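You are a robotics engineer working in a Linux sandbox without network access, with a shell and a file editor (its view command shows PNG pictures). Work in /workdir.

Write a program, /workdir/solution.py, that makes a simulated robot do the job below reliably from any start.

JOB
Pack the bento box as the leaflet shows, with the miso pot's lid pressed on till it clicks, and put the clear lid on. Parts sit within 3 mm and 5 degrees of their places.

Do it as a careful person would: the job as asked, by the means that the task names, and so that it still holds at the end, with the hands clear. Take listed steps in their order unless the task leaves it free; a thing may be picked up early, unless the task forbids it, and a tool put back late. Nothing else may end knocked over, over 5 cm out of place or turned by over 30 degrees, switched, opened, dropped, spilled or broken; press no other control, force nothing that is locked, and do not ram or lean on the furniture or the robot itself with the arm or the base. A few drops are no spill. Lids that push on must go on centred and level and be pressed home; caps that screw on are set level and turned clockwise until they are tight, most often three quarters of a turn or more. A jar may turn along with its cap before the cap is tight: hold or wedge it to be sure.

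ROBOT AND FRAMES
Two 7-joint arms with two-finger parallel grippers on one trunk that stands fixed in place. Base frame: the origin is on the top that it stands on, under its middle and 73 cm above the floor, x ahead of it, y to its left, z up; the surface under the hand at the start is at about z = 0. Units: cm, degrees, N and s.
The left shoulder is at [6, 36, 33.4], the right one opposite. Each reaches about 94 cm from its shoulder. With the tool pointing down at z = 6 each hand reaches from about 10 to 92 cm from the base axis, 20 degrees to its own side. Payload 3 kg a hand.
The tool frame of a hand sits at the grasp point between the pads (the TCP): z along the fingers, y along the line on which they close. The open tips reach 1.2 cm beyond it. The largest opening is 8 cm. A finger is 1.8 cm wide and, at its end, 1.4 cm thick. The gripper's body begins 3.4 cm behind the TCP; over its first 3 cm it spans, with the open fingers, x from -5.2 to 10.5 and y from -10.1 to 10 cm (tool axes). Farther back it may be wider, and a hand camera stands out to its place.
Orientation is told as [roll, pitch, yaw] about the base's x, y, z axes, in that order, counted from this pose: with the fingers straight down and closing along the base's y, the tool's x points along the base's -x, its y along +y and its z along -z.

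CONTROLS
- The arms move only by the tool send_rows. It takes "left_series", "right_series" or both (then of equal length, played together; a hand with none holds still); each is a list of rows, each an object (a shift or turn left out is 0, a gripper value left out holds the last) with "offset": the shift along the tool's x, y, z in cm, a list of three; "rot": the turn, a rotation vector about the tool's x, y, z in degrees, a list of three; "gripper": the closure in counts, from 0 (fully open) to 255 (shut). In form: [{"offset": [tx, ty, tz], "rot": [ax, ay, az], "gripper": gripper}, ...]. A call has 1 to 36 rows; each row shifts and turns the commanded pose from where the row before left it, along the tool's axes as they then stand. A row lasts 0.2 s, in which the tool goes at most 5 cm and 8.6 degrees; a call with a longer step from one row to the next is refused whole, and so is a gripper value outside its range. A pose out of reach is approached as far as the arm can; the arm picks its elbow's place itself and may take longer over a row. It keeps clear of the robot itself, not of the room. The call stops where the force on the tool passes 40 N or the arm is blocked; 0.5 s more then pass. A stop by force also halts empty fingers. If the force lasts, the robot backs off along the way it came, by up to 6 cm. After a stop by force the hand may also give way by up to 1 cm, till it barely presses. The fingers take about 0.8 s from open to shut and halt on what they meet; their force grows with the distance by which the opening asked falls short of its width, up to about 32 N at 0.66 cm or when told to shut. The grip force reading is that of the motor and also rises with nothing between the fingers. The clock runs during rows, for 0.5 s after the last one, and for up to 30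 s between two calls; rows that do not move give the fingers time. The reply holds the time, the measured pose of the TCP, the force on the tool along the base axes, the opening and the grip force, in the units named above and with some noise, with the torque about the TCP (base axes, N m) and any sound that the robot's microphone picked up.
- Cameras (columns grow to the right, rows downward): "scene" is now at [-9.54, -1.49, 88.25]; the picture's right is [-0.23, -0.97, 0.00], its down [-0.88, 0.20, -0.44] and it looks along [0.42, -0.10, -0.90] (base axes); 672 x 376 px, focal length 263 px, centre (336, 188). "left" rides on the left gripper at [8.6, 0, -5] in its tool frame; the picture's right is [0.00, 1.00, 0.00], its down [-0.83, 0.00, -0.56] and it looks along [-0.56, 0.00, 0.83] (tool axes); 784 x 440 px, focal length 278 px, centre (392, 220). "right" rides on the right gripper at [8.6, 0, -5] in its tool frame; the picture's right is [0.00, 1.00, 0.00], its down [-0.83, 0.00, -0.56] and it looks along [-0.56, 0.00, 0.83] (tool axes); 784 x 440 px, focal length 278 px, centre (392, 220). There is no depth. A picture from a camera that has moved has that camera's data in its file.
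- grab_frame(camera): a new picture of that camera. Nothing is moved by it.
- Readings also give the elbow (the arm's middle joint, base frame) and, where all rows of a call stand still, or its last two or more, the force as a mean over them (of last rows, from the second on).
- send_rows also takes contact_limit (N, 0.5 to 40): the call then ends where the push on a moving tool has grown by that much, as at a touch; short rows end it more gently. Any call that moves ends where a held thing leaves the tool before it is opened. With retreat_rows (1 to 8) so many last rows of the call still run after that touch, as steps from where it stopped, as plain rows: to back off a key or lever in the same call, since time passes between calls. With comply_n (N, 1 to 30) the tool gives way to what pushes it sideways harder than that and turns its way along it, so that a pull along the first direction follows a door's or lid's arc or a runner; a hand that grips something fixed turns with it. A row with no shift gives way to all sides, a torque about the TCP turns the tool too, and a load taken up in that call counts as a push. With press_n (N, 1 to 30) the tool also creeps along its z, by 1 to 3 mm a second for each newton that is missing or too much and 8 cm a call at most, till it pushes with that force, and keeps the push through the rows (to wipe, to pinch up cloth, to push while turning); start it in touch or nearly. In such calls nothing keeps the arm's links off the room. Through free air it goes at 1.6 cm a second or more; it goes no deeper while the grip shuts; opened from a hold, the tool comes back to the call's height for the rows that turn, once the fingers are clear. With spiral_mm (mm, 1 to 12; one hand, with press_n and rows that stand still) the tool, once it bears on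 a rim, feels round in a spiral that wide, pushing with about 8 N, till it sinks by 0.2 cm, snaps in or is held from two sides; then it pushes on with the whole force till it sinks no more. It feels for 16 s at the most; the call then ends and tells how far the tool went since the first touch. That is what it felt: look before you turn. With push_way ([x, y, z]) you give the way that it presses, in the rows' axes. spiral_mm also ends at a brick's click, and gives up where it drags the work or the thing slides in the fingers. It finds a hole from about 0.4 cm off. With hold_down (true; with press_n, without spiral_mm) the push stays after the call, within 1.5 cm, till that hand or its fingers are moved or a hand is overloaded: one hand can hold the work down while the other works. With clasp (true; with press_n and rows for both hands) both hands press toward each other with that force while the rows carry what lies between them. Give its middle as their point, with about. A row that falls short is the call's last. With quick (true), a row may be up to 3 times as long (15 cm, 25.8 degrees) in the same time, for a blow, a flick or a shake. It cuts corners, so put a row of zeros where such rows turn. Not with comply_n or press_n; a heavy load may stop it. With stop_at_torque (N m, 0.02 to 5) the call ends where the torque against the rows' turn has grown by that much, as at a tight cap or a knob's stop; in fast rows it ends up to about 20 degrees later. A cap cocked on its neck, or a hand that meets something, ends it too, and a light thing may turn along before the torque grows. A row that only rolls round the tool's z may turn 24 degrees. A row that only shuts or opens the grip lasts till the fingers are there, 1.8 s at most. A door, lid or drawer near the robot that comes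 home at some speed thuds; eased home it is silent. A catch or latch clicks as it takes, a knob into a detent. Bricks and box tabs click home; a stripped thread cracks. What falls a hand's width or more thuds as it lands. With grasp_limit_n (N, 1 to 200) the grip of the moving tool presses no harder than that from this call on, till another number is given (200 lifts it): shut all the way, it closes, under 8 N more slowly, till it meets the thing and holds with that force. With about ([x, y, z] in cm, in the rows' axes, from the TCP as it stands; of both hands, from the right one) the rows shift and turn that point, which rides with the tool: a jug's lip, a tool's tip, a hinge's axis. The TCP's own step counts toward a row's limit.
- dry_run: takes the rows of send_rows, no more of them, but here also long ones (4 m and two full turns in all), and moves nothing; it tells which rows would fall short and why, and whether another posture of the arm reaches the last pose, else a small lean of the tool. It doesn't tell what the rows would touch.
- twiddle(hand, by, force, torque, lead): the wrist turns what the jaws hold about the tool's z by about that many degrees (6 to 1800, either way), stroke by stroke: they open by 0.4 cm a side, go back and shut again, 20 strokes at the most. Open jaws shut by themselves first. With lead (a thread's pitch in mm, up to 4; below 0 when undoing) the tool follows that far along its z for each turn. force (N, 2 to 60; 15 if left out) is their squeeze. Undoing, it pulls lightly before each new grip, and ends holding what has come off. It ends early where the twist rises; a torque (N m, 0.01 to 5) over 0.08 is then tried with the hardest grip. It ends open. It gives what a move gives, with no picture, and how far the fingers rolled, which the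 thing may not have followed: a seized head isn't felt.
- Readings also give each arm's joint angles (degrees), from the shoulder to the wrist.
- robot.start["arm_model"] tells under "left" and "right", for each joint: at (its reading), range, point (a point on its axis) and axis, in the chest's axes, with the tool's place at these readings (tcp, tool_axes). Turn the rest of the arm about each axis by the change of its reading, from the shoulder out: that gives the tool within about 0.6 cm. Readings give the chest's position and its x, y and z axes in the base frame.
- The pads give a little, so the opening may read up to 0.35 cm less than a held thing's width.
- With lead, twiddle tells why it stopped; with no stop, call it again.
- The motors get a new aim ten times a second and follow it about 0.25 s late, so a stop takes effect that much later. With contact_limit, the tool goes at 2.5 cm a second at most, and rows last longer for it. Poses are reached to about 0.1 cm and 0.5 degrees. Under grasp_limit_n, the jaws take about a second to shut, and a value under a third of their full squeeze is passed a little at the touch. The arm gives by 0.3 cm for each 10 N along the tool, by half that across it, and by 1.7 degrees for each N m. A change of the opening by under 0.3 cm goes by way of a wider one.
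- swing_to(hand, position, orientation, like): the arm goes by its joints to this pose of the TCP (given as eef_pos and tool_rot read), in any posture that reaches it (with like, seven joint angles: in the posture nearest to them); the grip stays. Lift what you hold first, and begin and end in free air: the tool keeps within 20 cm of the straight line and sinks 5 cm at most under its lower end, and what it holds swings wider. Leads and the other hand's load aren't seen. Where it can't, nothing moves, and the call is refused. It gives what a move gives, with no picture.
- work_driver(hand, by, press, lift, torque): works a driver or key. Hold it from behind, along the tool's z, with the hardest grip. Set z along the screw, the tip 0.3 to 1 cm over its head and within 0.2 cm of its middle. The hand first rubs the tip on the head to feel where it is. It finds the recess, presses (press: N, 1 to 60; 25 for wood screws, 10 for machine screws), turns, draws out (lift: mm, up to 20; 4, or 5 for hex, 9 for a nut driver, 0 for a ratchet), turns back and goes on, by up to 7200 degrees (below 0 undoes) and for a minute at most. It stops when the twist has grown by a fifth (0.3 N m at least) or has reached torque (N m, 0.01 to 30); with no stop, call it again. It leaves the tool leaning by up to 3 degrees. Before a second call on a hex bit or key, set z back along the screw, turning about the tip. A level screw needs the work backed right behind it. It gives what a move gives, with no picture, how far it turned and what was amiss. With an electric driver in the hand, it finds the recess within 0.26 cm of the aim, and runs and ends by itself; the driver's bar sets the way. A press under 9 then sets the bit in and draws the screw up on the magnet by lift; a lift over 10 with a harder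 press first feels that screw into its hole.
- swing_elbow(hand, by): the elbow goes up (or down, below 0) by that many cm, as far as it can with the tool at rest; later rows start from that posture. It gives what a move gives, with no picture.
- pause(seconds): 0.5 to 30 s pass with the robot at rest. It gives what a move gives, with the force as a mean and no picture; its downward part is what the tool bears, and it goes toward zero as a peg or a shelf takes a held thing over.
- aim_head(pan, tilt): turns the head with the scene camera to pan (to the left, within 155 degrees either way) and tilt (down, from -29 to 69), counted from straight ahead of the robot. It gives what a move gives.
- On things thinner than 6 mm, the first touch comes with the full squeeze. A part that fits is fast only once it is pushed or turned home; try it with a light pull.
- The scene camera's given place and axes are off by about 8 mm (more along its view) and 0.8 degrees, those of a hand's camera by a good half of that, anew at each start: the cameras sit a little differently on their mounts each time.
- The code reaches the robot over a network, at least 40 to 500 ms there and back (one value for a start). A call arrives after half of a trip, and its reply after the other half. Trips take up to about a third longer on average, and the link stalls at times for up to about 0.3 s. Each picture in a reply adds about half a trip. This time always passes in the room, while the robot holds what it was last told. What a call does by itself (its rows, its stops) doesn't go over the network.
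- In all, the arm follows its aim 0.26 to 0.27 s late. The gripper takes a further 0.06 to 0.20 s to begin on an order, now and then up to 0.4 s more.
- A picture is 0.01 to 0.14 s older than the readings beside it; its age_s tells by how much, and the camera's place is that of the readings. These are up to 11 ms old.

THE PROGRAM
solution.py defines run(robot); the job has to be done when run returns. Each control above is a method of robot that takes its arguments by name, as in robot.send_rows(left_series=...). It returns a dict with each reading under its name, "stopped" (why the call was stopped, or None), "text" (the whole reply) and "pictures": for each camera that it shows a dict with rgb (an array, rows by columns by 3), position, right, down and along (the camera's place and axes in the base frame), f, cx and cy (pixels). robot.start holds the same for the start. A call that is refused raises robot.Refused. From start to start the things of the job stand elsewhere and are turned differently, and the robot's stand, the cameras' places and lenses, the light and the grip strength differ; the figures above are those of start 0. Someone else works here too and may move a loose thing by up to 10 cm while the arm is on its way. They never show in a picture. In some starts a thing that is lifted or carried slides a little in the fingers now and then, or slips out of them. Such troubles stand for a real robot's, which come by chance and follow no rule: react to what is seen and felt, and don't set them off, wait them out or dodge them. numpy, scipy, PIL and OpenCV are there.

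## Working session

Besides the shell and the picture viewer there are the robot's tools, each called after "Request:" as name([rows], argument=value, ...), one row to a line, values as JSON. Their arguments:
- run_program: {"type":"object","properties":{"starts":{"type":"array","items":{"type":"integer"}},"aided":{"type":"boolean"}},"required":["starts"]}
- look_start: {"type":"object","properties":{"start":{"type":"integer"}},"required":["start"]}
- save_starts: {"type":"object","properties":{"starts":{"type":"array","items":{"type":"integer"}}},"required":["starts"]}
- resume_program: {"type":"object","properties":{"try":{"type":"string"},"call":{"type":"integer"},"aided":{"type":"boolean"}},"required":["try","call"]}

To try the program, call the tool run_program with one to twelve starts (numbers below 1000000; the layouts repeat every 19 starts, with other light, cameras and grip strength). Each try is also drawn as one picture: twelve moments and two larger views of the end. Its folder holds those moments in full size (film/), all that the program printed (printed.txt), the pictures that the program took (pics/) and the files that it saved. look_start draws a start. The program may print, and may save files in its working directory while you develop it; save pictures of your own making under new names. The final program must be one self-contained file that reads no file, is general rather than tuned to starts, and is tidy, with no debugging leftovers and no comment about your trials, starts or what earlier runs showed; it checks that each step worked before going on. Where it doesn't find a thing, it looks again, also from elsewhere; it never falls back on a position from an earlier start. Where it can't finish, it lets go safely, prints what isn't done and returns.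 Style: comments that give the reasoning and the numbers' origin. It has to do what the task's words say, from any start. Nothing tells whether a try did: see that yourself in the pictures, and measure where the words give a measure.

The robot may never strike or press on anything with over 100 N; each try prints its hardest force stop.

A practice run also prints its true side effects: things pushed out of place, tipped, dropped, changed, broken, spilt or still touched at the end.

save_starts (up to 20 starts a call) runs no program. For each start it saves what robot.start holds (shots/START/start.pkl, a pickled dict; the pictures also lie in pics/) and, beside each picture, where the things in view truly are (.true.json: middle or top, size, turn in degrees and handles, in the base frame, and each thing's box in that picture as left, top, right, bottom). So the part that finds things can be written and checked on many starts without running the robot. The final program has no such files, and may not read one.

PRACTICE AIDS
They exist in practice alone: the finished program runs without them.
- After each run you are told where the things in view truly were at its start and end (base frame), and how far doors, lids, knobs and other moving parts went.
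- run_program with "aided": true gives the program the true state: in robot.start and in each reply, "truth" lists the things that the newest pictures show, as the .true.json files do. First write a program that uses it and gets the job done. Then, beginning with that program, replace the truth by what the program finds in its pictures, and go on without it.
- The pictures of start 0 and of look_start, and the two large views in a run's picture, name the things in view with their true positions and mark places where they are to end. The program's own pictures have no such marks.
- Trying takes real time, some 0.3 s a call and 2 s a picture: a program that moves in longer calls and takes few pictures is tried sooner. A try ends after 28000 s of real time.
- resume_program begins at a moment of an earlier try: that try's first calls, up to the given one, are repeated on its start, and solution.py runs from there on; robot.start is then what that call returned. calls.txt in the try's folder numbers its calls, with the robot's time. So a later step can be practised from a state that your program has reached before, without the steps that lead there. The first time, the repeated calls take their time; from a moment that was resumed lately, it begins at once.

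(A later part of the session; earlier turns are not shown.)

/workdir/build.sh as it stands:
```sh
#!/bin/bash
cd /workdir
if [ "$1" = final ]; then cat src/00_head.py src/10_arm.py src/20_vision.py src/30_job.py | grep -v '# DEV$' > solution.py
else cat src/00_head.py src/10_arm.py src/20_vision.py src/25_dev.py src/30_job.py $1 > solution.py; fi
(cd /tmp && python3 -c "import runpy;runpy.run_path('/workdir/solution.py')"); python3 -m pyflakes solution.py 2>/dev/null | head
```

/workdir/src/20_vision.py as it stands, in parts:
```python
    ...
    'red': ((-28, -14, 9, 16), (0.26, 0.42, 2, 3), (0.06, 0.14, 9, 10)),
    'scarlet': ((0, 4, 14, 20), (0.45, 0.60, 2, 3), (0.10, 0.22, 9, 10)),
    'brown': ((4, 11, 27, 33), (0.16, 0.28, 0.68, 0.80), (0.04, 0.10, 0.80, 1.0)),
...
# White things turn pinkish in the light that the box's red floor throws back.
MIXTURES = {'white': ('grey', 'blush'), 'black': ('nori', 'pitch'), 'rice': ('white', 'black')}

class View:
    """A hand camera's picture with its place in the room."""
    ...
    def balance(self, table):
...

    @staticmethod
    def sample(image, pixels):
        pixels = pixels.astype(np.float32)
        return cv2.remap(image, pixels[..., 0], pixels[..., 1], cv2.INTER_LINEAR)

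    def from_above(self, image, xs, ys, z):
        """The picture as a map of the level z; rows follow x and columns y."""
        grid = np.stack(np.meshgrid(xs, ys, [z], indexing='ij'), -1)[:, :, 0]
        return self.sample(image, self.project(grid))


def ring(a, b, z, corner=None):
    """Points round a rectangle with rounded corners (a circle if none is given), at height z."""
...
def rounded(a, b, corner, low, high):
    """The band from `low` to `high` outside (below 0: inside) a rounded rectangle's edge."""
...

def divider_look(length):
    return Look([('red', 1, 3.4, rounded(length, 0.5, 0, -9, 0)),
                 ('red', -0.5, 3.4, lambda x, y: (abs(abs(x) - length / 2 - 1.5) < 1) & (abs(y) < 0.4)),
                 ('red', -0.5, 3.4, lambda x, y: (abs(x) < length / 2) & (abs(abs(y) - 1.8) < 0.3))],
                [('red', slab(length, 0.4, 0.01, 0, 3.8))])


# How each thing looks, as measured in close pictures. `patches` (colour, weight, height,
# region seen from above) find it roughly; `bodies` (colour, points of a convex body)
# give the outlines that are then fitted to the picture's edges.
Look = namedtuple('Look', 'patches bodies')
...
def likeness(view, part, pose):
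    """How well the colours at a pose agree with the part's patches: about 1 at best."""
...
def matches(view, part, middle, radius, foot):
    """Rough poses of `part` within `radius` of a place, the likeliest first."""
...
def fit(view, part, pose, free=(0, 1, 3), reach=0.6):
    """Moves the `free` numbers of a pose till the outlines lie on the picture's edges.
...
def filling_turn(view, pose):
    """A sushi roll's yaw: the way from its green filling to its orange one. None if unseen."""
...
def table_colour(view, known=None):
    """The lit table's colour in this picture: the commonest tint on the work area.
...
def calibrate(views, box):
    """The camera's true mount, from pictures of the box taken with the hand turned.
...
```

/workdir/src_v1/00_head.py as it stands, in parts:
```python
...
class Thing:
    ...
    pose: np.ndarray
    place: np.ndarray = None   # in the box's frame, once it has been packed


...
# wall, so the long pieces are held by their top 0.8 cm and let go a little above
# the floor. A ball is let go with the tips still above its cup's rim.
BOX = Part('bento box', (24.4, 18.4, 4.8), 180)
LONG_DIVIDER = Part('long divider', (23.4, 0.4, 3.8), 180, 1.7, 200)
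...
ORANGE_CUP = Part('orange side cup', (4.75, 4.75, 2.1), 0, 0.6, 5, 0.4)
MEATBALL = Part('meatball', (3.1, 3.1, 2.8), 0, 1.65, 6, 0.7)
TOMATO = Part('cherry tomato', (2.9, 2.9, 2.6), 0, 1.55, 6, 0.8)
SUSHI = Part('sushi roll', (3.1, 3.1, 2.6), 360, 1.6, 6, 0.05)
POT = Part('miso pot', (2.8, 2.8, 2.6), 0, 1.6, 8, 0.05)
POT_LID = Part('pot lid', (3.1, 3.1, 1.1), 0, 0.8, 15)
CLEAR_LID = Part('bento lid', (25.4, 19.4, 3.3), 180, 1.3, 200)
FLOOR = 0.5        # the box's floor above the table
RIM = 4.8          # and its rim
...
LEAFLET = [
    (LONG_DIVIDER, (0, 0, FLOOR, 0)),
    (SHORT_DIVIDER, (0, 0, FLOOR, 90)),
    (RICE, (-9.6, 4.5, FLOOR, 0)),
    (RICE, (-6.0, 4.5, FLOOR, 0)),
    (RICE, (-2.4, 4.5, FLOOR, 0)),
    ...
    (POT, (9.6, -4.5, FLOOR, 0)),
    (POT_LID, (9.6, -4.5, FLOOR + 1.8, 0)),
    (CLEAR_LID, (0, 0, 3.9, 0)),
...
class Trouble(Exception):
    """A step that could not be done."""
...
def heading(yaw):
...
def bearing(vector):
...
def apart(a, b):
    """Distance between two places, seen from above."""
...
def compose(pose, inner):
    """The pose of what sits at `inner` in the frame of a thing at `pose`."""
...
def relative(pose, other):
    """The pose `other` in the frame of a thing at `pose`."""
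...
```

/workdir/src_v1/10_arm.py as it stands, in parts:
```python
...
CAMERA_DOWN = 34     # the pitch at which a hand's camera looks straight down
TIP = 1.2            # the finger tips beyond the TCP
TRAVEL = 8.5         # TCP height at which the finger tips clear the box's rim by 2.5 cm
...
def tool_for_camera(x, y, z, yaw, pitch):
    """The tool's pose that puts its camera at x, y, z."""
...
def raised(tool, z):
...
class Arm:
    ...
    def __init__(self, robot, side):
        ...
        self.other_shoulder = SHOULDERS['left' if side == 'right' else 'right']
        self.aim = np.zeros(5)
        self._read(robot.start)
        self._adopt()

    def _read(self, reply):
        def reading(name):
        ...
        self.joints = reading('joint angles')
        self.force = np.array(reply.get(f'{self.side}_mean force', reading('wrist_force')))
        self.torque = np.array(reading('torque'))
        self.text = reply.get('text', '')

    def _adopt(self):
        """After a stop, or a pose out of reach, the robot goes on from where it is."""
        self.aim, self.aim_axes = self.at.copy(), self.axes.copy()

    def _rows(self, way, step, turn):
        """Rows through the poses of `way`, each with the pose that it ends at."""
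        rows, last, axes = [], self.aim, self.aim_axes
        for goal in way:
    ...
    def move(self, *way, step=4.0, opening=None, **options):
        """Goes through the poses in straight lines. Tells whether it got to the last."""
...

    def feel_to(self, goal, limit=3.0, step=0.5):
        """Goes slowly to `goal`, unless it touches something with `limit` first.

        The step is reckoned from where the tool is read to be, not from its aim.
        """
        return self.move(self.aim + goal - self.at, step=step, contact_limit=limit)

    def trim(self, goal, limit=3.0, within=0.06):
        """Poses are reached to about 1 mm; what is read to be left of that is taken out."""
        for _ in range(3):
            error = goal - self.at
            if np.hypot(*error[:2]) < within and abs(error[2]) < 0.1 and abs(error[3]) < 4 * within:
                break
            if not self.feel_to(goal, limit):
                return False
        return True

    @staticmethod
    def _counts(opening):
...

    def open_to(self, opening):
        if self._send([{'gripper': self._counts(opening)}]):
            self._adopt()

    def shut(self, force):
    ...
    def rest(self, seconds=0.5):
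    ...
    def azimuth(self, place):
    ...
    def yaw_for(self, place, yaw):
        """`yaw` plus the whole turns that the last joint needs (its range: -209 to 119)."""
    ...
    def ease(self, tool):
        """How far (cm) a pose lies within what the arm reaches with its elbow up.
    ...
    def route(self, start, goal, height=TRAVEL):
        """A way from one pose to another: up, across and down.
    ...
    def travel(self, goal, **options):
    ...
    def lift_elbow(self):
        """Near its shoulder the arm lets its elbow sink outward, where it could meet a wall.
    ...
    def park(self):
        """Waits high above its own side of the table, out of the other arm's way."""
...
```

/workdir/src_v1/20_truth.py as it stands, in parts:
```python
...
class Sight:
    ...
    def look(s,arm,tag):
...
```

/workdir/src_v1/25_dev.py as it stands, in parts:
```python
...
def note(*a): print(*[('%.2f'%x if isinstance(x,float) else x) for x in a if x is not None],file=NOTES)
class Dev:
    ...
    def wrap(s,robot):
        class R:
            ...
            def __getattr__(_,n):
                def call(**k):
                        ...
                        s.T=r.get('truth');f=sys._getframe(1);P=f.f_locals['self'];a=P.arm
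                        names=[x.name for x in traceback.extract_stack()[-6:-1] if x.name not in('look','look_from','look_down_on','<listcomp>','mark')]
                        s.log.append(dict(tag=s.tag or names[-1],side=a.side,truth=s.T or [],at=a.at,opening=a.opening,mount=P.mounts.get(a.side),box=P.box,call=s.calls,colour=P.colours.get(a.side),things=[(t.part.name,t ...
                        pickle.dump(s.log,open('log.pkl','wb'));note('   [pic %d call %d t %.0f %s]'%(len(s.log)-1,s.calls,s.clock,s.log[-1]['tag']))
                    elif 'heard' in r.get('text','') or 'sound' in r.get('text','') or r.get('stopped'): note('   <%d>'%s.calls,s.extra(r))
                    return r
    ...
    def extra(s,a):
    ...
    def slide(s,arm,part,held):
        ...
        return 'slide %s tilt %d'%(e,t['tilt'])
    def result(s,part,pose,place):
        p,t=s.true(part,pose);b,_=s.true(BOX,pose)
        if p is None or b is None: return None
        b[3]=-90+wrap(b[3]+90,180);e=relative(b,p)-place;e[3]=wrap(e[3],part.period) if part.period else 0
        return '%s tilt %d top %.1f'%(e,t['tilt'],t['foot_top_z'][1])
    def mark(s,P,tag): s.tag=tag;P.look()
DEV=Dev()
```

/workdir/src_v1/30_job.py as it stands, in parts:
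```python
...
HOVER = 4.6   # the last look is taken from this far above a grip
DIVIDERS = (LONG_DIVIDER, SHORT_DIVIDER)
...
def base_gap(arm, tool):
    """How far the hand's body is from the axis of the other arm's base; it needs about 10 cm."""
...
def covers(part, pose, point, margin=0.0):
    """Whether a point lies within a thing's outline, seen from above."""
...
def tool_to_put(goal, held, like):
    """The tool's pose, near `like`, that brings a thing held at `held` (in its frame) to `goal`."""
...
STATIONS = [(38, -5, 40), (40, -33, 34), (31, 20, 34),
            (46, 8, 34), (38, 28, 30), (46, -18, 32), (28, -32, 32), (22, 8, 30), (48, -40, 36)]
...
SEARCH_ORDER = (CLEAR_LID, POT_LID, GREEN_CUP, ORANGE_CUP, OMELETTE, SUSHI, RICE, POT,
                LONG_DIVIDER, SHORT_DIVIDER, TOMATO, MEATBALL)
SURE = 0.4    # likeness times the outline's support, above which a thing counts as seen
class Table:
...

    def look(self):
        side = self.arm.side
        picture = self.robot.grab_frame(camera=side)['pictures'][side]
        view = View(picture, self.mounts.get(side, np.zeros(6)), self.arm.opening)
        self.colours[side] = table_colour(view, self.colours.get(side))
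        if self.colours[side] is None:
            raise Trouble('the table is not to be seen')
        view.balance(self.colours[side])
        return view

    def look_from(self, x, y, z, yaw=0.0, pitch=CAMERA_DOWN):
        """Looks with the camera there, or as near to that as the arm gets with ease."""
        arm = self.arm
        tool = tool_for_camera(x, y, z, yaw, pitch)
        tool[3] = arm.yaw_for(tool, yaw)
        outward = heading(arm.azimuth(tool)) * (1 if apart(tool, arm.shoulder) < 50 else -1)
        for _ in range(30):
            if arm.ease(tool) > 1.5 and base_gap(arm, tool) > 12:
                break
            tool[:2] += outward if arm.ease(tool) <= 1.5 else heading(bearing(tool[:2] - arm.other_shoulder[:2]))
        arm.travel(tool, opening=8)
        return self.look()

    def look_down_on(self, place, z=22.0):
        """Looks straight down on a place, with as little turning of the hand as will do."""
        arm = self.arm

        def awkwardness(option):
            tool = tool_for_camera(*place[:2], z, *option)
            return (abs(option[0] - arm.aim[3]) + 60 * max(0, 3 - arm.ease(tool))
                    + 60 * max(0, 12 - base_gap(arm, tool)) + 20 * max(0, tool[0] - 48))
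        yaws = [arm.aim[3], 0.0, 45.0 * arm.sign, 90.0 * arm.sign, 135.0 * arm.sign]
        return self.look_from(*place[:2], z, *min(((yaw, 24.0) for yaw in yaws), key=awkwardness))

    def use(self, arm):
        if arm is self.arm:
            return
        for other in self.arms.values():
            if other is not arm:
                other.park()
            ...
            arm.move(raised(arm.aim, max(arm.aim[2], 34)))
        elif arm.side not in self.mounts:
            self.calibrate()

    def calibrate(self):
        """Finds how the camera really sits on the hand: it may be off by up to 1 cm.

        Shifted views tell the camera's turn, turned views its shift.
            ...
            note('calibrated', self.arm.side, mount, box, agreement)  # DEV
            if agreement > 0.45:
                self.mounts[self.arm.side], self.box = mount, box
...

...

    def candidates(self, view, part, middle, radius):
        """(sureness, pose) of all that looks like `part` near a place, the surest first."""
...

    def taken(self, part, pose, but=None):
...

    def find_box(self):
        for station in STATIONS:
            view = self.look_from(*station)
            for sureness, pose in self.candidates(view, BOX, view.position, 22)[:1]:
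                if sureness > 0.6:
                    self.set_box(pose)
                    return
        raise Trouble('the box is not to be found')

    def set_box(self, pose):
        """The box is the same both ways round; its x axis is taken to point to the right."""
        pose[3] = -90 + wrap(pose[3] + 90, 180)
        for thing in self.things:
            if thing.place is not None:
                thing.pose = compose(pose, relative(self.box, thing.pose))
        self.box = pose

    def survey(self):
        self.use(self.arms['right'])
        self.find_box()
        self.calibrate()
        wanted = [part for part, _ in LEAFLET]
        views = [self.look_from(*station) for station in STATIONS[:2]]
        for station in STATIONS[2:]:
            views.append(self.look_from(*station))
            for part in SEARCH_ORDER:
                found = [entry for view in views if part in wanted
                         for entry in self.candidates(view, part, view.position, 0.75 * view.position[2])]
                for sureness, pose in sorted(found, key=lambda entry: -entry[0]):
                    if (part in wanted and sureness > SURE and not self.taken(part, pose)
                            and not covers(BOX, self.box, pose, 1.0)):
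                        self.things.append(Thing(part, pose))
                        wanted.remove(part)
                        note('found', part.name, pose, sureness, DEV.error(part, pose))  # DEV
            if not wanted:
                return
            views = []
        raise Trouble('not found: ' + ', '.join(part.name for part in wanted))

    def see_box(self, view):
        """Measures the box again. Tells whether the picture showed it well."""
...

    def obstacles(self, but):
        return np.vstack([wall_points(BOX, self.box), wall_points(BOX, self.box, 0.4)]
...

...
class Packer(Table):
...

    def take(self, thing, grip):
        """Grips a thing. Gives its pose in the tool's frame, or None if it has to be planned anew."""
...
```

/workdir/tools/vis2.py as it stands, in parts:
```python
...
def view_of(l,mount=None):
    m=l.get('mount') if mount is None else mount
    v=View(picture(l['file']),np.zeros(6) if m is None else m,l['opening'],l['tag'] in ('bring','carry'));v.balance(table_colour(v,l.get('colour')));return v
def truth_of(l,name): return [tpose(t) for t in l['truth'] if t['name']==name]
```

View /tmp/a.png

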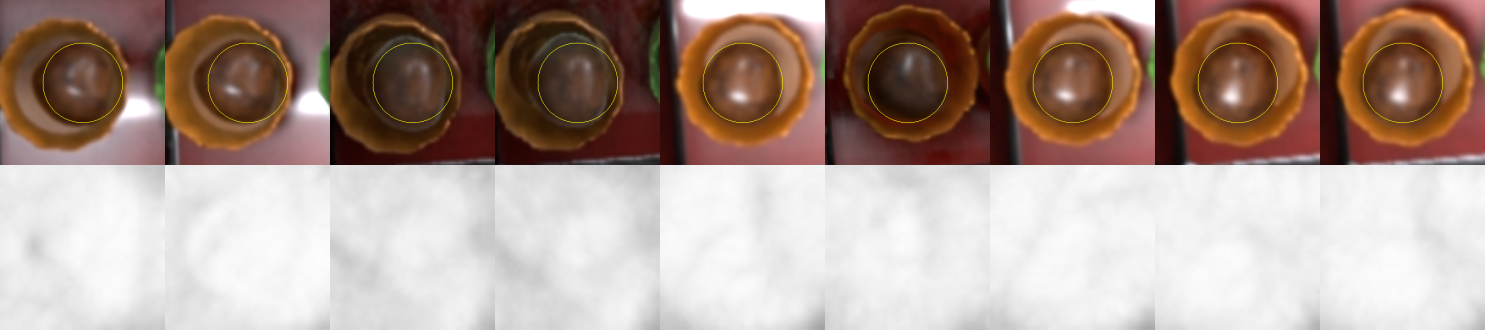

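```bash
cd /workdir && cat > /tmp/ed.py <<'E'
def sub(f,a,b,n=1):
    s=open(f).read();assert s.count(a)>=1,(f,a);open(f,'w').write(s.replace(a,b) if n==0 else s.replace(a,b,n))
def between(f,a,b,new):
    s=open(f).read();i=s.index(a);j=s.index(b,i) if b else len(s);open(f,'w').write(s[:i]+new+s[j:])
H,A,V,J,D=['/workdir/src/%s.py'%n for n in ('00_head','10_arm','20_vision','30_job','25_dev')]
E
python3 - <<'E'
exec(open('/tmp/ed.py').read())
sub(V,"""    'scarlet':""","""    'sheen': ((-40, -25, 8, 16), (0.06, 0.12, 2, 3), (0.85, 1.05, 9, 10)),
    'scarlet':""")
sub(V,"""MIXTURES = {'white': ('grey', 'blush'), 'black': ('nori', 'pitch'), 'rice': ('white', 'black')}""",
"""MIXTURES = {'white': ('grey', 'blush'), 'black': ('nori', 'pitch'), 'rice': ('white', 'black'),
            'lacquer': ('red', 'sheen')}""")
between(V,"def divider_look","# How each thing looks",'''def divider_look(length):
    """Its sides mirror the table, so it is known by its top edge alone."""
    return Look([('lacquer', 1, 3.8, rounded(length, 0.36, 0, -9, 0)),
                 ('lacquer', -0.5, 3.8, lambda x, y: (abs(abs(x) - length / 2 - 1.5) < 1) & (abs(y) < 0.4)),
                 ('lacquer', -0.5, 3.4, lambda x, y: (abs(x) < length / 2) & (abs(abs(y) - 1.8) < 0.3))],
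                [('lacquer', ring(length, 0.4, 3.8, 0.01))])


''')
sub(H,"""    place: np.ndarray = None   # in the box's frame, once it has been packed""","""    packed: bool = False""")
sub(H,"(3.1, 3.1, 2.8), 0, 1.65, 6, 0.7)","(3.1, 3.1, 2.8), 0, 1.1, 6, 0.1)")
sub(H,"(2.9, 2.9, 2.6), 0, 1.55, 6, 0.8)","(2.9, 2.9, 2.6), 0, 0.95, 6, 0.15)")
sub(H,"FLOOR + 1.8, 0","FLOOR + 2.0, 0")
sub(H,"""# the floor. A ball is let go with the tips still above its cup's rim.""","""# the floor. A ball is held just above its middle, so that the tips stay over its cup's rim.""")
sub(A,"""        self.aim = np.zeros(5)
""","""        self.aim = np.zeros(5)
        self.holding = False
        self.clicks = 0
""")
sub(A,"""        self.force = np.array(reply.get(f'{self.side}_mean force', reading('wrist_force')))
        self.torque = np.array(reading('torque'))
        self.text = reply.get('text', '')
""","""        text = reply.get('text', '')
        self.text = text  # DEV
        self.force = np.array(reply.get(f'{self.side}_mean force', reading('wrist_force')))  # DEV
        self.torque = np.array(reading('torque'))  # DEV
        self.clicks += any(line.startswith('heard') and ('snap' in line or 'click' in line)
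                           for line in text.splitlines())
        if 'left the tool' in text or self.opening < 0.15:
            self.holding = False
""")
between(A,"    def feel_to","    @staticmethod",'''    def feel_to(self, goal, limit=3.0, step=0.5):
        """Goes slowly to `goal`, unless it touches something with `limit` first."""
        return self.move(self.aim + goal - self.at, step=step, contact_limit=limit)

    def trim(self, goal, within=0.06):
        """Takes out what is read to be left of the way to `goal`. Tells whether it moved freely.

        The joints stick and slip by about 1 mm, so a full correction would overshoot.
        """
        for _ in range(5):
            error = goal - self.at
            if np.hypot(*error[:2]) < within and abs(error[2]) < 0.12 and abs(error[3]) < 5 * within:
                break
            if not self.move(self.aim + 0.65 * error, contact_limit=3):
                return False
        return True

''')
sub(A,"""    def open_to(self, opening):
        if""","""    def open_to(self, opening):
        self.holding = False
        if""")

between(J,"    def look(self):","    def use(self",'''    def look(self):
        arm = self.arm
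        picture = self.robot.grab_frame(camera=arm.side)['pictures'][arm.side]
        view = View(picture, self.mounts.get(arm.side, np.zeros(6)), arm.opening, arm.holding)
        self.colours[arm.side] = table_colour(view, self.colours.get(arm.side))
        if self.colours[arm.side] is None:
            raise Trouble('the table is not to be seen')
        view.balance(self.colours[arm.side])
        return view

    def look_from(self, x, y, z, yaw=0.0, pitch=CAMERA_DOWN):
        """Looks with the camera there, or as near to that as the arm gets with ease."""
        arm = self.arm
        tool = tool_for_camera(x, y, z, yaw, pitch)
        tool[3] = arm.yaw_for(tool, yaw)
        outward = heading(arm.azimuth(tool)) * (1 if apart(tool, arm.shoulder) < 50 else -1)
        for _ in range(30):
            if arm.ease(tool) > 1.5 and base_gap(arm, tool) > 12:
                break
            tool[:2] += outward if arm.ease(tool) <= 1.5 else heading(bearing(tool[:2] - arm.other_shoulder[:2]))
        arm.travel(tool, opening=None if arm.holding else 8)
        return self.look()

    def look_down_on(self, place, z):
        """Looks down on a place, with as little turning of the hand as will do."""
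        arm, pitch = self.arm, 24.0   # the place is then well clear of the fingers in the picture
        if arm.holding:
            # A load is kept level, so the camera stands back instead.
            back = (z - RIM) * np.tan(np.radians(pitch - arm.aim[4]))
            return self.look_from(*place[:2] - back * heading(arm.aim[3]), z, *arm.aim[3:])

        def awkwardness(yaw):
            tool = tool_for_camera(*place[:2], z, yaw, pitch)
            return (abs(yaw - arm.aim[3]) + 60 * max(0, 3 - arm.ease(tool))
                    + 60 * max(0, 12 - base_gap(arm, tool)) + 20 * max(0, tool[0] - 48))
        yaws = [arm.aim[3], *arm.sign * np.arange(0.0, 181, 45)]
        return self.look_from(*place[:2], z, min(yaws, key=awkwardness), pitch)

''')
sub(J,"""        elif arm.side not in self.mounts:
            self.calibrate()
""","""        elif arm.side not in self.mounts:
            self.calibrate()
        else:
            # The two arms read places about 1 mm apart.
            self.locate_box()
""")
sub(J,"agreement > 0.45","agreement > 0.25")
between(J,"    @staticmethod\n    def measure","    def candidates",'''    @staticmethod
    def measure(view, part, pose):
        """Fits a thing that is near `pose`. Gives its pose, and how sure it is to be there."""
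        pose, agreement = fit(view, part, pose, (0, 1, 3) if part.period == 180 else (0, 1))
        if part is SUSHI:
            turn = filling_turn(view, pose)
            if turn is None:
                return pose, 0.0
            pose[3] += wrap(turn - pose[3])
        return pose, agreement * min(likeness(view, part, pose), 1)

''')
between(J,"    def find_box","    def obstacles",'''    def find_box(self):
        for station in STATIONS:
            view = self.look_from(*station)
            for pose in matches(view, BOX, view.position, 22, 0)[:2]:
                # Till the camera is set, the box may seem 1 cm too high or too low.
                pose, agreement = fit(view, BOX, pose, (0, 1, 2, 3), 1.0)
                if agreement * likeness(view, BOX, pose) > 0.65:
                    self.set_box(pose * [1, 1, 0, 1])
                    return
        raise Trouble('the box is not to be found')

    def set_box(self, pose):
        """The box is the same both ways round; its x axis is taken to point to the right."""
        pose[3] = -90 + wrap(pose[3] + 90, 180)
        for thing in self.things:
            if covers(BOX, self.box, thing.pose):
                thing.pose = compose(pose, relative(self.box, thing.pose))
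        self.box = pose

    def see_box(self, view):
        """Measures the box again. Tells whether the picture showed it well."""
        pose, sureness = fit(view, BOX, self.box, reach=0.5)
        if sureness < 0.55:
            for sureness, pose in self.candidates(view, BOX, self.box, 13)[:1]:
                sureness -= 0.1
        note('   box', pose - self.box, sureness, DEV.error(BOX, pose))  # DEV
        if sureness >= 0.55:
            self.set_box(pose)
        return sureness >= 0.55

    def locate_box(self):
        """Measures the box from above, looking further afield if it has gone."""
        for z in (24, 34):
            if self.see_box(self.look_down_on(self.box, z)) and z == 24:
                return
        if not self.see_box(self.look_down_on(self.box, 25)):
            raise Trouble('the box is not to be seen')

    def box_still(self, view):
        """Whether a close, slanting picture shows the box where it was measured."""
        pose, agreement = fit(view, BOX, self.box, reach=0.4)
        note('   box still?', pose - self.box, agreement, DEV.error(BOX, self.box))  # DEV
        return agreement > 0.4 and apart(pose, self.box) < 0.2 and abs(pose[3] - self.box[3]) < 0.6

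    def survey(self):
        """Finds all that is still to be packed, looking from one station after another."""
        wanted = [part for part, _ in LEAFLET]
        self.things = [thing for thing in self.things if thing.packed]
        for thing in self.things:
            wanted.remove(thing.part)
        views = [self.look_from(*station) for station in STATIONS[:2]]
        for station in STATIONS[2:]:
            views.append(self.look_from(*station))
            for part in SEARCH_ORDER:
                found = [entry for view in views if part in wanted
                         for entry in self.candidates(view, part, view.position, 0.75 * view.position[2])]
                for sureness, pose in sorted(found, key=lambda entry: -entry[0]):
                    # The box's walls mirror things, so it takes more to believe in one there.
                    if (part in wanted and not self.taken(part, pose)
                            and sureness > SURE + 0.15 * covers(BOX, self.box, pose, 1.0)):
                        self.things.append(Thing(part, pose))
                        wanted.remove(part)
                        note('found', part.name, pose, sureness, DEV.error(part, pose))  # DEV
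            if not wanted:
                return
            views = []
        raise Trouble('not found: ' + ', '.join(part.name for part in wanted))

    def see(self, view, thing, radius=13.0):
        """Measures a thing again, where it was or else near by. Tells whether it was seen."""
        part = thing.part
        pose, sureness = self.measure(view, part, thing.pose)
        if sureness < SURE + 0.15 and radius:
            others = [entry for entry in self.candidates(view, part, thing.pose, radius)
                      if not self.taken(part, entry[1], thing)]
            if others and others[0][0] > sureness + 0.1:
                sureness, pose = others[0]
        note('   see', part.name, pose, '%.2f' % sureness, DEV.error(part, pose))  # DEV
        if sureness > SURE:
            pose[3] = thing.pose[3] + (wrap(pose[3] - thing.pose[3], part.period) if part.period else 0)
            thing.pose = pose
        return sureness > SURE

    def inspect(self, thing):
        """Measures the box and a thing in it in one picture, from straight above the thing."""
        for z in (18, 23):
            view = self.look_down_on(thing.pose, z)
            if not self.see_box(view):
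                self.locate_box()
            elif apart(view.position, thing.pose) < 6 and self.see(view, thing, 2.0):
                return True
        return False

    def find(self, thing):
        """Looks for a thing that is not where it was: from above that place, then all over."""
        thing.packed = False
        view = self.look_down_on(thing.pose, 27)
        self.see_box(view)
        if not self.see(view, thing, 20):
            self.locate_box()
            self.survey()

''')
between(J,"    def take(self",None,'''    def sight(self, thing, grip):
        """Brings the hand over a thing. Gives the grip's pose, or None if the thing has moved."""
        arm, part, planned = self.arm, thing.part, thing.pose.copy()
        # A long thing, or one in the box, shows well only from above; the close
        # look then just has to tell that nothing has moved since.
        large, boxed = part.size[0] > 10, covers(BOX, self.box, planned)
        seen = True
        if large:
            seen = self.see(self.look_from(planned[0] + 2, planned[1], 24), thing)
        elif boxed:
            seen = self.inspect(thing)
        if seen and apart(thing.pose, planned) < 1.0:
            tool = tool_to_put(thing.pose, relative(grip.tool[:4], planned), grip.tool)
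            arm.travel(raised(tool, max(tool[2] + HOVER, 7.2)), opening=grip.opening)
            view = self.look()
            if large:
                pose, agreement = fit(view, part, thing.pose, reach=0.3)
                note('   hover', relative(thing.pose, pose), agreement)  # DEV
                seen = agreement > 0.25 and abs(relative(thing.pose, pose)[1]) < 0.3
            elif not boxed:
                seen = self.see(view, thing)
        if not seen:
            self.find(thing)
        elif apart(thing.pose, planned) < 1.0 and abs(thing.pose[3] - planned[3]) < 10:
            return tool_to_put(thing.pose, relative(grip.tool[:4], planned), grip.tool)
        return None

    def take(self, thing, grip):
        """Grips a thing. Gives its pose in the tool's frame, or None if it has to be planned anew."""
        arm, part = self.arm, thing.part
        tool = self.sight(thing, grip)
        if tool is None:
            return None
        above = raised(tool, tool[2] + part.bite + 0.5)
        if arm.feel_to(above) and arm.trim(above, 0.12) and arm.feel_to(tool):
            arm.shut(part.force)
            note('   shut', arm.at - tool, arm.opening)  # DEV
            # The pads give, so the opening reads up to 0.35 less than the width.
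            arm.holding = max(grip.width - 0.5, 0.15) < arm.opening < grip.width + 0.25
        if not arm.holding:
            note('   MISSED', arm.at - tool, arm.opening, DEV.mark(self, 'missed'))  # DEV
            arm.open_to(grip.opening)
            arm.move(raised(arm.aim, TRAVEL), step=2.0)
            self.find(thing)
            return None
        self.origin = grip._replace(tool=arm.at.copy())
        # The fingers have centred and squared it; along them it is where it was seen.
        held = relative(arm.at[:4], thing.pose)
        held[1] = 0
        if part.period == 180:
            held[3] -= wrap(held[3], 90)
        return held

    def carry(self, held, place, put):
        """Carries the load over its place in the box, wherever that is by then.

        Gives the tool's pose that sets it down, or None if it did not get there.
        """
        arm = self.arm
        height = max(TRAVEL, RIM + 1.5 - held[2])
        for fresh in (False, True):
            tool = tool_to_put(compose(self.box, place), held, put)
            if not (arm.move(*arm.route(arm.aim, raised(tool, height), height), step=3.0) and arm.holding):
                return None
            if fresh or self.box_still(self.look()):
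                note('   carried', arm.opening, DEV.slide(arm, self.part, held))  # DEV
                return tool
            self.locate_box()

    def bring(self, thing, place):
        """One attempt to bring a thing to its place in the box. Tells whether it was put there."""
        part, goal = thing.part, compose(self.box, place)
        grip, put, direct = self.plan(thing, goal)
        self.part = part  # DEV
        note('BRING', part.name, thing.pose, grip.arm.side, grip.tool, '%.2f' % grip.opening, 'put', put, direct, self.arm.joints[2])  # DEV
        # The plan has settled which way round the thing goes in.
        end = compose(put[:4], relative(grip.tool[:4], thing.pose))
        place = np.append(place[:3], end[3] - self.box[3])
        shift_only = apart(thing.pose, goal) < 1.0 and abs(thing.pose[2] - goal[2]) < 0.3
        held = self.take(thing, grip)
        if held is None:
            return False
        arm, done = self.arm, False
        if not direct:
            tool = tool_to_put(end, held, put)
            if arm.travel(raised(tool, TRAVEL), step=3.0) and self.set_down(tool, 0.05):
                thing.pose = end
                return False
        elif shift_only:
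            arm.feel_to(raised(arm.at, arm.at[2] + 0.4))
            done = self.set_down(tool_to_put(compose(self.box, place), held, put), part.drop / 2)
        else:
            for attempt in range(4):
                tool = self.carry(held, place, put)
                done = tool is not None and self.put_in(part, tool, held, attempt)
                if done or tool is None or not arm.holding:
                    break
                note('   BLOCKED', arm.at - tool, DEV.mark(self, 'blocked'))  # DEV
                arm.move(raised(arm.aim, tool[2] - place[2] + RIM + 1.5), step=2.0)
                self.locate_box()
        if done:
            thing.pose = compose(self.box, place)
        elif arm.holding:
            self.put_back()
        else:
            note('   LOST', arm.at, arm.opening, DEV.mark(self, 'lost'))  # DEV
            thing.pose[:2] = arm.at[:2]
            arm.move(raised(arm.aim, max(arm.aim[2], TRAVEL)), step=2.0)
            self.find(thing)
        return done

    def put_in(self, part, tool, held, attempt):
        """Lowers the load into its place and lets go. Keeps hold of it if it is blocked."""
        if part in DIVIDERS:
            return self.slot_in(part, tool, held, attempt)
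        if part is POT_LID:
            return self.cap(tool)
        if part is CLEAR_LID:
            return self.cover(tool)
        return self.set_down(tool, part.drop)

    def release(self, by=None):
        """Opens no wider than there is room for in the box, and lifts the hand clear."""
        arm = self.arm
        arm.open_to(arm.opening + (by or (0.45 if arm.opening > 4 else 0.8)))
        arm.move(raised(arm.aim, max(TRAVEL, arm.aim[2] + 3)), step=2.0)

    def set_down(self, tool, drop):
        arm = self.arm
        near = raised(tool, tool[2] + drop + 0.4)
        if arm.feel_to(near) and arm.trim(near):
            arm.feel_to(raised(tool, tool[2] + drop), step=0.25)
        note('   down', arm.at - tool)  # DEV
        # A thing that has slid down in the fingers lands early; what
        # else it could come down on is at least 2 cm higher.
        if not arm.holding or arm.at[2] > near[2] + 0.4:
            return False
        self.release()
        return True

    def put_back(self):
        """Sets the load down where it was taken from."""
        arm, tool = self.arm, self.origin.tool
        note('   PUT BACK')  # DEV
        arm.travel(raised(tool, TRAVEL + 1), step=3.0)
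        arm.feel_to(raised(tool, tool[2] + 3))
        arm.trim(raised(tool, tool[2] + 3))
        arm.feel_to(tool)
        self.release()

    def press(self, tool, top, force):
        """Presses on a top with the shut finger tips. Gives the height at which they met it."""
        arm = self.arm
        arm.shut(200)
        arm.feel_to(raised(tool, top + TIP - 0.6), 3, 0.4)
        note('   touched', arm.at[2] - TIP, arm.clicks)  # DEV
        arm.feel_to(raised(tool, top + TIP - 1.6), force, 0.2)
        level = arm.at[2] - TIP
        note('   pressed', level, arm.clicks)  # DEV
        arm.move(raised(arm.aim, TRAVEL), step=2.0)
        return level

    def slot_in(self, part, tool, held, attempt):
        """A divider has only 1 mm of play at each end, so it goes in one end first.

        That end is dipped below the rim and slid against the wall, which nudges the light
        box along; the other end then has all the play. The ribs' bevels guide it sideways.
        """
        arm = self.arm
        along, across = heading(tool[3]), heading(tool[3] + 90)
        corner = np.array([held[0] + part.size[0] / 2, held[2]])
        aside = (0, 0.12, -0.12, 0)[attempt]

        def pose(slide, height, tilt):
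            c, s = heading(tilt)
            forward, up = corner @ [[c, -s], [s, c]]
            return np.r_[tool[:2] + (corner[0] - forward + slide) * along + aside * across,
                         height - up, tool[3], tilt]
        above = pose(-0.27, RIM + 0.7, 4)
        # A push of over 3 N on an end would turn the divider in the fingers.
        if not (arm.feel_to(above, 2) and arm.trim(above, 0.05)):
            return False
        # The short one is held right above the long one, which the finger tips must not reach.
        lowest = FLOOR if part is LONG_DIVIDER else FLOOR + part.bite + 0.15
        for stage in ((-0.27, RIM - 0.45, 4), (0.22, RIM - 0.45, 4), (0.22, RIM - 0.45, 0),
                      (0.14, RIM - 1.6, 0), (0.14, lowest, 0)):
            free = arm.feel_to(pose(*stage), 2.2, 0.3) or arm.feel_to(pose(*stage), 2.2, 0.3)
            note('   slot', stage, free, arm.at - pose(*stage))  # DEV
            if not arm.holding or abs(arm.at[2] - pose(*stage)[2]) > 0.5:
                return False
        self.release()
        top = FLOOR + part.size[2]
        if self.press(arm.at, top, 6) > top + 0.3:
            raise Trouble(f'the {part.name} has jammed')
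        return True

    def cap(self, tool):
        """Sets the pot's lid on its neck and presses it till it clicks."""
        arm, clicks = self.arm, self.arm.clicks
        above = raised(tool, tool[2] + 1.1)
        if not (arm.feel_to(above) and arm.trim(above, 0.045)):
            return False
        arm.feel_to(tool, step=0.2)
        note('   lid touch', arm.at - tool)  # DEV
        if not arm.holding or arm.at[2] > tool[2] + 0.45:
            return False
        self.release()
        for force in (18, 32):
            if arm.clicks == clicks:
                self.press(tool, FLOOR + 3.1, force)
        if arm.clicks == clicks:
            raise Trouble('the pot lid does not click')
        return True

    def cover(self, tool):
        arm = self.arm
        above = raised(tool, tool[2] + 1.5)
        arm.feel_to(above)
        arm.trim(above, within=0.05)
        note('   above', arm.at - tool, DEV.mark(self, 'cover'))  # DEV
        for z in (0.7, 0.4, 0.1, -0.2, -0.5, -0.8):
            arm.move(raised(arm.aim, tool[2] + z), step=0.2)
            text = DEV.extra(arm)
            arm.rest()
            note('   probe', z, arm.at - tool, arm.force, arm.torque, text, DEV.extra(arm))  # DEV
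            if arm.force[2] > 15:
                break
        note(DEV.mark(self, 'covered'))  # DEV
        self.release(2.0)
        return True

    def miss(self, thing, place):
        """By how much of its tolerance (3 mm, 5 degrees) a thing is off its place."""
        offset = relative(self.box, thing.pose) - place
        turn = abs(wrap(offset[3], thing.part.period)) if thing.part.period else 0
        return max(np.hypot(*offset[:2]) / 0.3, turn / 5)

    def pack_one(self, part, place):
        allowed = 0.6
        for _ in range(10):
            self.arm.lift_elbow()
            if part is POT_LID:
                pot = next(thing for thing in self.things if thing.part is POT)
                self.inspect(pot)
                place = np.r_[relative(self.box, pot.pose)[:2], place[2:]]
            thing = min((thing for thing in self.things if thing.part is part and not thing.packed),
                        key=lambda thing: apart(thing.pose, compose(self.box, place)))
            if not self.bring(thing, place):
                continue
            if part in DIVIDERS:
                self.locate_box()
            elif part is CLEAR_LID:
                self.look_down_on(self.box, 28)
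            elif part is MEATBALL:
                self.see_box(self.look_down_on(thing.pose, 18))
            elif not self.inspect(thing):
                self.find(thing)
                continue
            note('RESULT', part.name, relative(self.box, thing.pose) - place, '%.2f' % self.miss(thing, place), 'true', DEV.result(part, thing.pose, place, self.box))  # DEV
            if self.miss(thing, place) < allowed or part is POT_LID:
                thing.packed = True
                return
            allowed = min(allowed + 0.1, 0.9)
        raise Trouble(f'the {part.name} could not be packed')

    def pack(self):
        self.use(self.arms['right'])
        self.find_box()
        self.calibrate()
        self.survey()
        for part, place in LEAFLET:
            self.pack_one(part, np.array(place, float))

    def withdraw(self):
        if self.arm.holding:
            self.put_back()
        self.arm.park()


def run(robot):
    robot = DEV.wrap(robot)  # DEV
    packer = Packer(robot)
    try:
        packer.pack()
    except (Trouble, robot.Refused) as trouble:
        steps = [part.name for part, _ in LEAFLET]
        for thing in packer.things:
            if thing.packed:
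                steps.remove(thing.part.name)
        print(f'Stopped: {trouble}. Not done: {", ".join(steps)}.')
    packer.withdraw()
''')
sub(D,"""    def result(s,part,pose,place):""","""    def result(s,part,pose,place,box):""")
sub(D,"b[3]=-90+wrap(b[3]+90,180);","b[3]=-90+wrap(b[3]+90,180);b[3]=np.clip(box[3],b[3]-.5,b[3]+.5);")
sub(D,"('look','look_from','look_down_on','<listcomp>','mark')","('look','look_from','look_down_on','<listcomp>','mark')")
sub(D,"opening=a.opening,","opening=a.opening,holding=a.holding,")
sub(D,"""elif 'heard' in r.get('text','') or 'sound' in r.get('text','') or r.get('stopped'): note""","""elif 'heard' in r.get('text','') or (r.get('stopped') and 'as much as was asked' not in r.get('text','')): note""")
E
sed -i "s/l\['tag'\] in ('bring','carry')/l.get('holding',l['tag']=='bring')/" tools/vis2.py
./build.sh
```

```text
(no output)
```

Request:
run_program(starts=[1,15,3,7], aided=true)

```text
start 1: the program ran to its end; ended at 174 s after 97 calls; force stops 0; side effects: none; picture: runs/017_start1/film.png
truly, at the start (base frame, cm): bento box middle [28.5, -3.8, 2.4], turned -86.0 degrees; long divider middle [48.8, -35.5, 2.9], turned -87.0 degrees; short divider middle [45.2, -35.7, 2.9], turned -87.0 degrees; rice roll middle [33.4, 29.7, 2.3], turned -88.0 degrees; rice roll middle [33.7, 23.2, 2.3], turned -88.0 degrees; rice roll middle [33.9, 16.7, 2.3], turned -88.0 degrees; omelette slice middle [25.5, 22.9, 2.0], turned -88.0 degrees; omelette slice middle [25.7, 16.4, 2.0], turned -88.0 degrees; sushi roll middle [18.2, 22.6, 2.1], turned -88.0 degrees; sushi roll middle [18.4, 16.1, 2.1], turned -88.0 degrees; cherry tomato middle [17.9, 29.3, 2.1], turned -88.0 degrees; meatball middle [25.2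, 29.6, 2.2], turned -88.0 degrees; green side cup middle [46.0, 10.1, 1.0], turned -107.0 degrees; orange side cup middle [47.3, 0.0, 1.0], turned -81.0 degrees; miso pot middle [46.9, -9.5, 1.3], turned -103.0 degrees; bento lid middle [27.6, -35.9, 1.7], turned -97.0 degrees
truly, at the end (base frame, cm): bento box middle [28.6, -3.8, 2.4], turned -86.0 degrees; long divider middle [28.6, -3.8, 2.4], turned -86.0 degrees; short divider middle [28.6, -3.8, 2.4], turned -176.0 degrees; rice roll middle [33.4, 29.7, 2.3], turned -88.0 degrees; rice roll middle [33.7, 23.2, 2.3], turned -88.0 degrees; rice roll middle [34.0, 16.7, 2.3], turned -88.0 degrees; omelette slice middle [25.5, 22.9, 2.0], turned -88.0 degrees; omelette slice middle [25.7, 16.4, 2.0], turned -88.0 degrees; sushi roll middle [18.2, 22.6, 2.1], turned -88.0 degrees; sushi roll middle [18.4, 16.1, 2.1], turned -88.0 degrees; cherry tomato middle [17.9, 29.3, 2.1], turned -88.0 degrees; meatball middle [25.2, 29.6, 2.2], turned -88.0 degrees; green side cup middle [46.0, 10.1, 1.0], turned -107.0 degrees; orange side cup middle [47.3, 0.0, 1.0], turned -81.0 degrees; miso pot middle [46.9, -9.5, 1.3], turned -103.0 degrees; bento lid middle [27.6, -35.9, 1.7], turned -97.0 degrees
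Stopped: the box is not to be seen. Not done: rice roll, rice roll, rice roll, omelette slice, omelette slice, orange side cup, green side cup, meatball, cherry tomato, sushi roll, sushi roll, miso pot, pot lid, bento lid.

start 15: the program ran to its end; ended at 106 s after 55 calls; force stops 0; side effects: none; picture: runs/017_start15/film.png
truly, at the start (base frame, cm): bento box middle [31.4, -0.4, 2.4], turned -92.0 degrees; long divider middle [49.6, -38.5, 2.9], turned -84.0 degrees; short divider middle [46.0, -38.8, 2.9], turned -84.0 degrees; rice roll middle [42.3, 32.0, 2.3], turned -89.0 degrees; rice roll middle [42.4, 25.5, 2.3], turned -89.0 degrees; rice roll middle [42.5, 19.0, 2.3], turned -89.0 degrees; omelette slice middle [34.2, 25.4, 2.0], turned -89.0 degrees; omelette slice middle [34.3, 18.9, 2.0], turned -89.0 degrees; sushi roll middle [26.9, 25.3, 2.1], turned -89.0 degrees; sushi roll middle [27.0, 18.8, 2.1], turned -89.0 degrees; cherry tomato middle [26.8, 32.0, 2.1], turned -89.0 degrees; meatball middle [34.1, 32.1, 2.2], turned -89.0 degrees; green side cup middle [47.6, 7.7, 1.0], turned -76.0 degrees; orange side cup middle [47.3, -2.2, 1.0], turned -61.0 degrees; miso pot middle [48.0, -10.7, 1.3], turned -86.0 degrees; bento lid middle [30.0, -37.1, 1.7], turned -88.0 degrees
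truly, at the end (base frame, cm): bento box middle [31.2, -0.6, 2.4], turned -92.0 degrees; long divider middle [31.2, -0.5, 2.4], turned -92.0 degrees; short divider middle [45.9, -38.8, 2.9], turned -85.0 degrees; rice roll middle [42.3, 32.0, 2.3], turned -89.0 degrees; rice roll middle [42.4, 25.5, 2.3], turned -89.0 degrees; rice roll middle [42.5, 19.0, 2.3], turned -89.0 degrees; omelette slice middle [34.2, 25.4, 2.0], turned -89.0 degrees; omelette slice middle [34.3, 18.9, 2.0], turned -89.0 degrees; sushi roll middle [26.9, 25.3, 2.1], turned -89.0 degrees; sushi roll middle [27.0, 18.8, 2.1], turned -89.0 degrees; cherry tomato middle [26.8, 32.0, 2.1], turned -89.0 degrees; meatball middle [34.1, 32.1, 2.2], turned -89.0 degrees; green side cup middle [47.6, 7.7, 1.0], turned -76.0 degrees; orange side cup middle [47.3, -2.2, 1.0], turned -61.0 degrees; miso pot middle [48.0, -10.7, 1.3], turned -86.0 degrees; bento lid middle [30.0, -37.1, 1.7], turned -88.0 degrees
Stopped: the box is not to be seen. Not done: long divider, short divider, rice roll, rice roll, rice roll, omelette slice, omelette slice, orange side cup, green side cup, meatball, cherry tomato, sushi roll, sushi roll, miso pot, pot lid, bento lid.

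start 3: the program ran to its end; ended at 828 s after 661 calls; force stops 0; side effects: none; picture: runs/017_start3/film.png
truly, at the start (base frame, cm): bento box middle [30.7, -3.3, 2.4], turned -86.0 degrees; long divider middle [47.6, -39.0, 2.9], turned -93.0 degrees; short divider middle [44.0, -38.9, 2.9], turned -93.0 degrees; rice roll middle [40.5, 29.1, 2.3], turned -103.0 degrees; rice roll middle [39.0, 22.7, 2.3], turned -103.0 degrees; rice roll middle [37.6, 16.4, 2.3], turned -103.0 degrees; omelette slice middle [31.0, 24.6, 2.0], turned -103.0 degrees; omelette slice middle [29.6, 18.3, 2.0], turned -103.0 degrees; sushi roll middle [23.9, 26.2, 2.1], turned -103.0 degrees; sushi roll middle [22.5, 19.9, 2.1], turned -103.0 degrees; cherry tomato middle [25.5, 32.8, 2.1], turned -103.0 degrees; meatball middle [32.6, 31.1, 2.2], turned -103.0 degrees; green side cup middle [45.7, 7.0, 1.0], turned -93.0 degrees; orange side cup middle [45.1, -0.6, 1.0], turned -87.0 degrees; miso pot middle [47.7, -8.2, 1.3], turned -91.0 degrees; bento lid middle [26.8, -31.9, 1.7], turned -90.0 degrees
truly, at the end (base frame, cm): bento box middle [31.1, -3.2, 2.4], turned -87.0 degrees; long divider middle [31.1, -3.1, 2.4], turned -87.0 degrees; short divider middle [31.1, -3.2, 2.4], turned -177.0 degrees; rice roll middle [40.5, 29.1, 2.3], turned -103.0 degrees; rice roll middle [39.0, 22.7, 2.3], turned -103.0 degrees; rice roll middle [34.9, 6.8, 2.0], turned -85.0 degrees; omelette slice middle [31.0, 24.6, 2.0], turned -103.0 degrees; omelette slice middle [29.6, 18.3, 2.0], turned -103.0 degrees; sushi roll middle [23.9, 26.2, 2.1], turned -103.0 degrees; sushi roll middle [22.5, 19.9, 2.1], turned -103.0 degrees; cherry tomato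 middle [25.5, 32.8, 2.1], turned -103.0 degrees; meatball middle [32.6, 31.1, 2.2], turned -103.0 degrees; green side cup middle [45.7, 7.0, 1.0], turned -93.0 degrees; orange side cup middle [45.1, -0.6, 1.0], turned -87.0 degrees; miso pot middle [47.7, -8.2, 1.3], turned -91.0 degrees; bento lid middle [26.8, -31.9, 1.7], turned -90.0 degrees
Stopped: the rice roll could not be packed. Not done: rice roll, rice roll, rice roll, omelette slice, omelette slice, orange side cup, green side cup, meatball, cherry tomato, sushi roll, sushi roll, miso pot, pot lid, bento lid.

start 7: the program ran to its end; ended at 262 s after 176 calls; force stops 0; side effects: none; picture: runs/017_start7/film.png
truly, at the start (base frame, cm): bento box middle [29.1, -3.8, 2.4], turned -94.0 degrees; long divider middle [42.9, -36.2, 2.9], turned -60.0 degrees; short divider middle [39.8, -38.0, 2.9], turned -60.0 degrees; rice roll middle [43.1, 32.8, 2.3], turned -76.0 degrees; rice roll middle [44.6, 26.5, 2.3], turned -76.0 degrees; rice roll middle [46.2, 20.2, 2.3], turned -76.0 degrees; omelette slice middle [36.7, 24.6, 2.0], turned -76.0 degrees; omelette slice middle [38.2, 18.3, 2.0], turned -76.0 degrees; sushi roll middle [29.6, 22.9, 2.1], turned -76.0 degrees; sushi roll middle [31.1, 16.6, 2.1], turned -76.0 degrees; cherry tomato middle [28.0, 29.4, 2.1], turned -76.0 degrees; meatball middle [35.1, 31.1, 2.2], turned -76.0 degrees; green side cup middle [44.1, 6.0, 1.0], turned -101.0 degrees; orange side cup middle [50.1, -7.4, 1.0], turned -90.0 degrees; miso pot middle [42.4, -7.2, 1.3], turned -103.0 degrees; bento lid middle [23.1, -33.0, 1.7], turned -90.0 degrees
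truly, at the end (base frame, cm): bento box middle [29.0, -3.5, 2.4], turned -95.0 degrees; long divider middle [29.0, -3.4, 2.4], turned -95.0 degrees; short divider middle [29.0, -3.4, 2.4], turned -5.0 degrees; rice roll middle [33.5, -1.3, 2.0], turned -94.0 degrees; rice roll middle [33.8, 2.2, 2.0], turned -94.0 degrees; rice roll middle [34.1, 5.8, 2.0], turned -95.0 degrees; omelette slice middle [36.7, 24.6, 2.0], turned -76.0 degrees; omelette slice middle [38.2, 18.4, 2.0], turned -76.0 degrees; sushi roll middle [29.6, 22.9, 2.1], turned -76.0 degrees; sushi roll middle [31.1, 16.6, 2.1], turned -76.0 degrees; cherry tomato middle [28.0, 29.4, 2.1], turned -76.0 degrees; meatball middle [35.1, 31.1, 2.2], turned -76.0 degrees; green side cup middle [44.1, 6.0, 1.0], turned -101.0 degrees; orange side cup middle [50.1, -7.4, 1.0], turned -90.0 degrees; miso pot middle [42.4, -7.2, 1.3], turned -103.0 degrees; bento lid middle [23.1, -33.0, 1.7], turned -90.0 degrees
Stopped: the box is not to be seen. Not done: omelette slice, omelette slice, orange side cup, green side cup, meatball, cherry tomato, sushi roll, sushi roll, miso pot, pot lid, bento lid.
```

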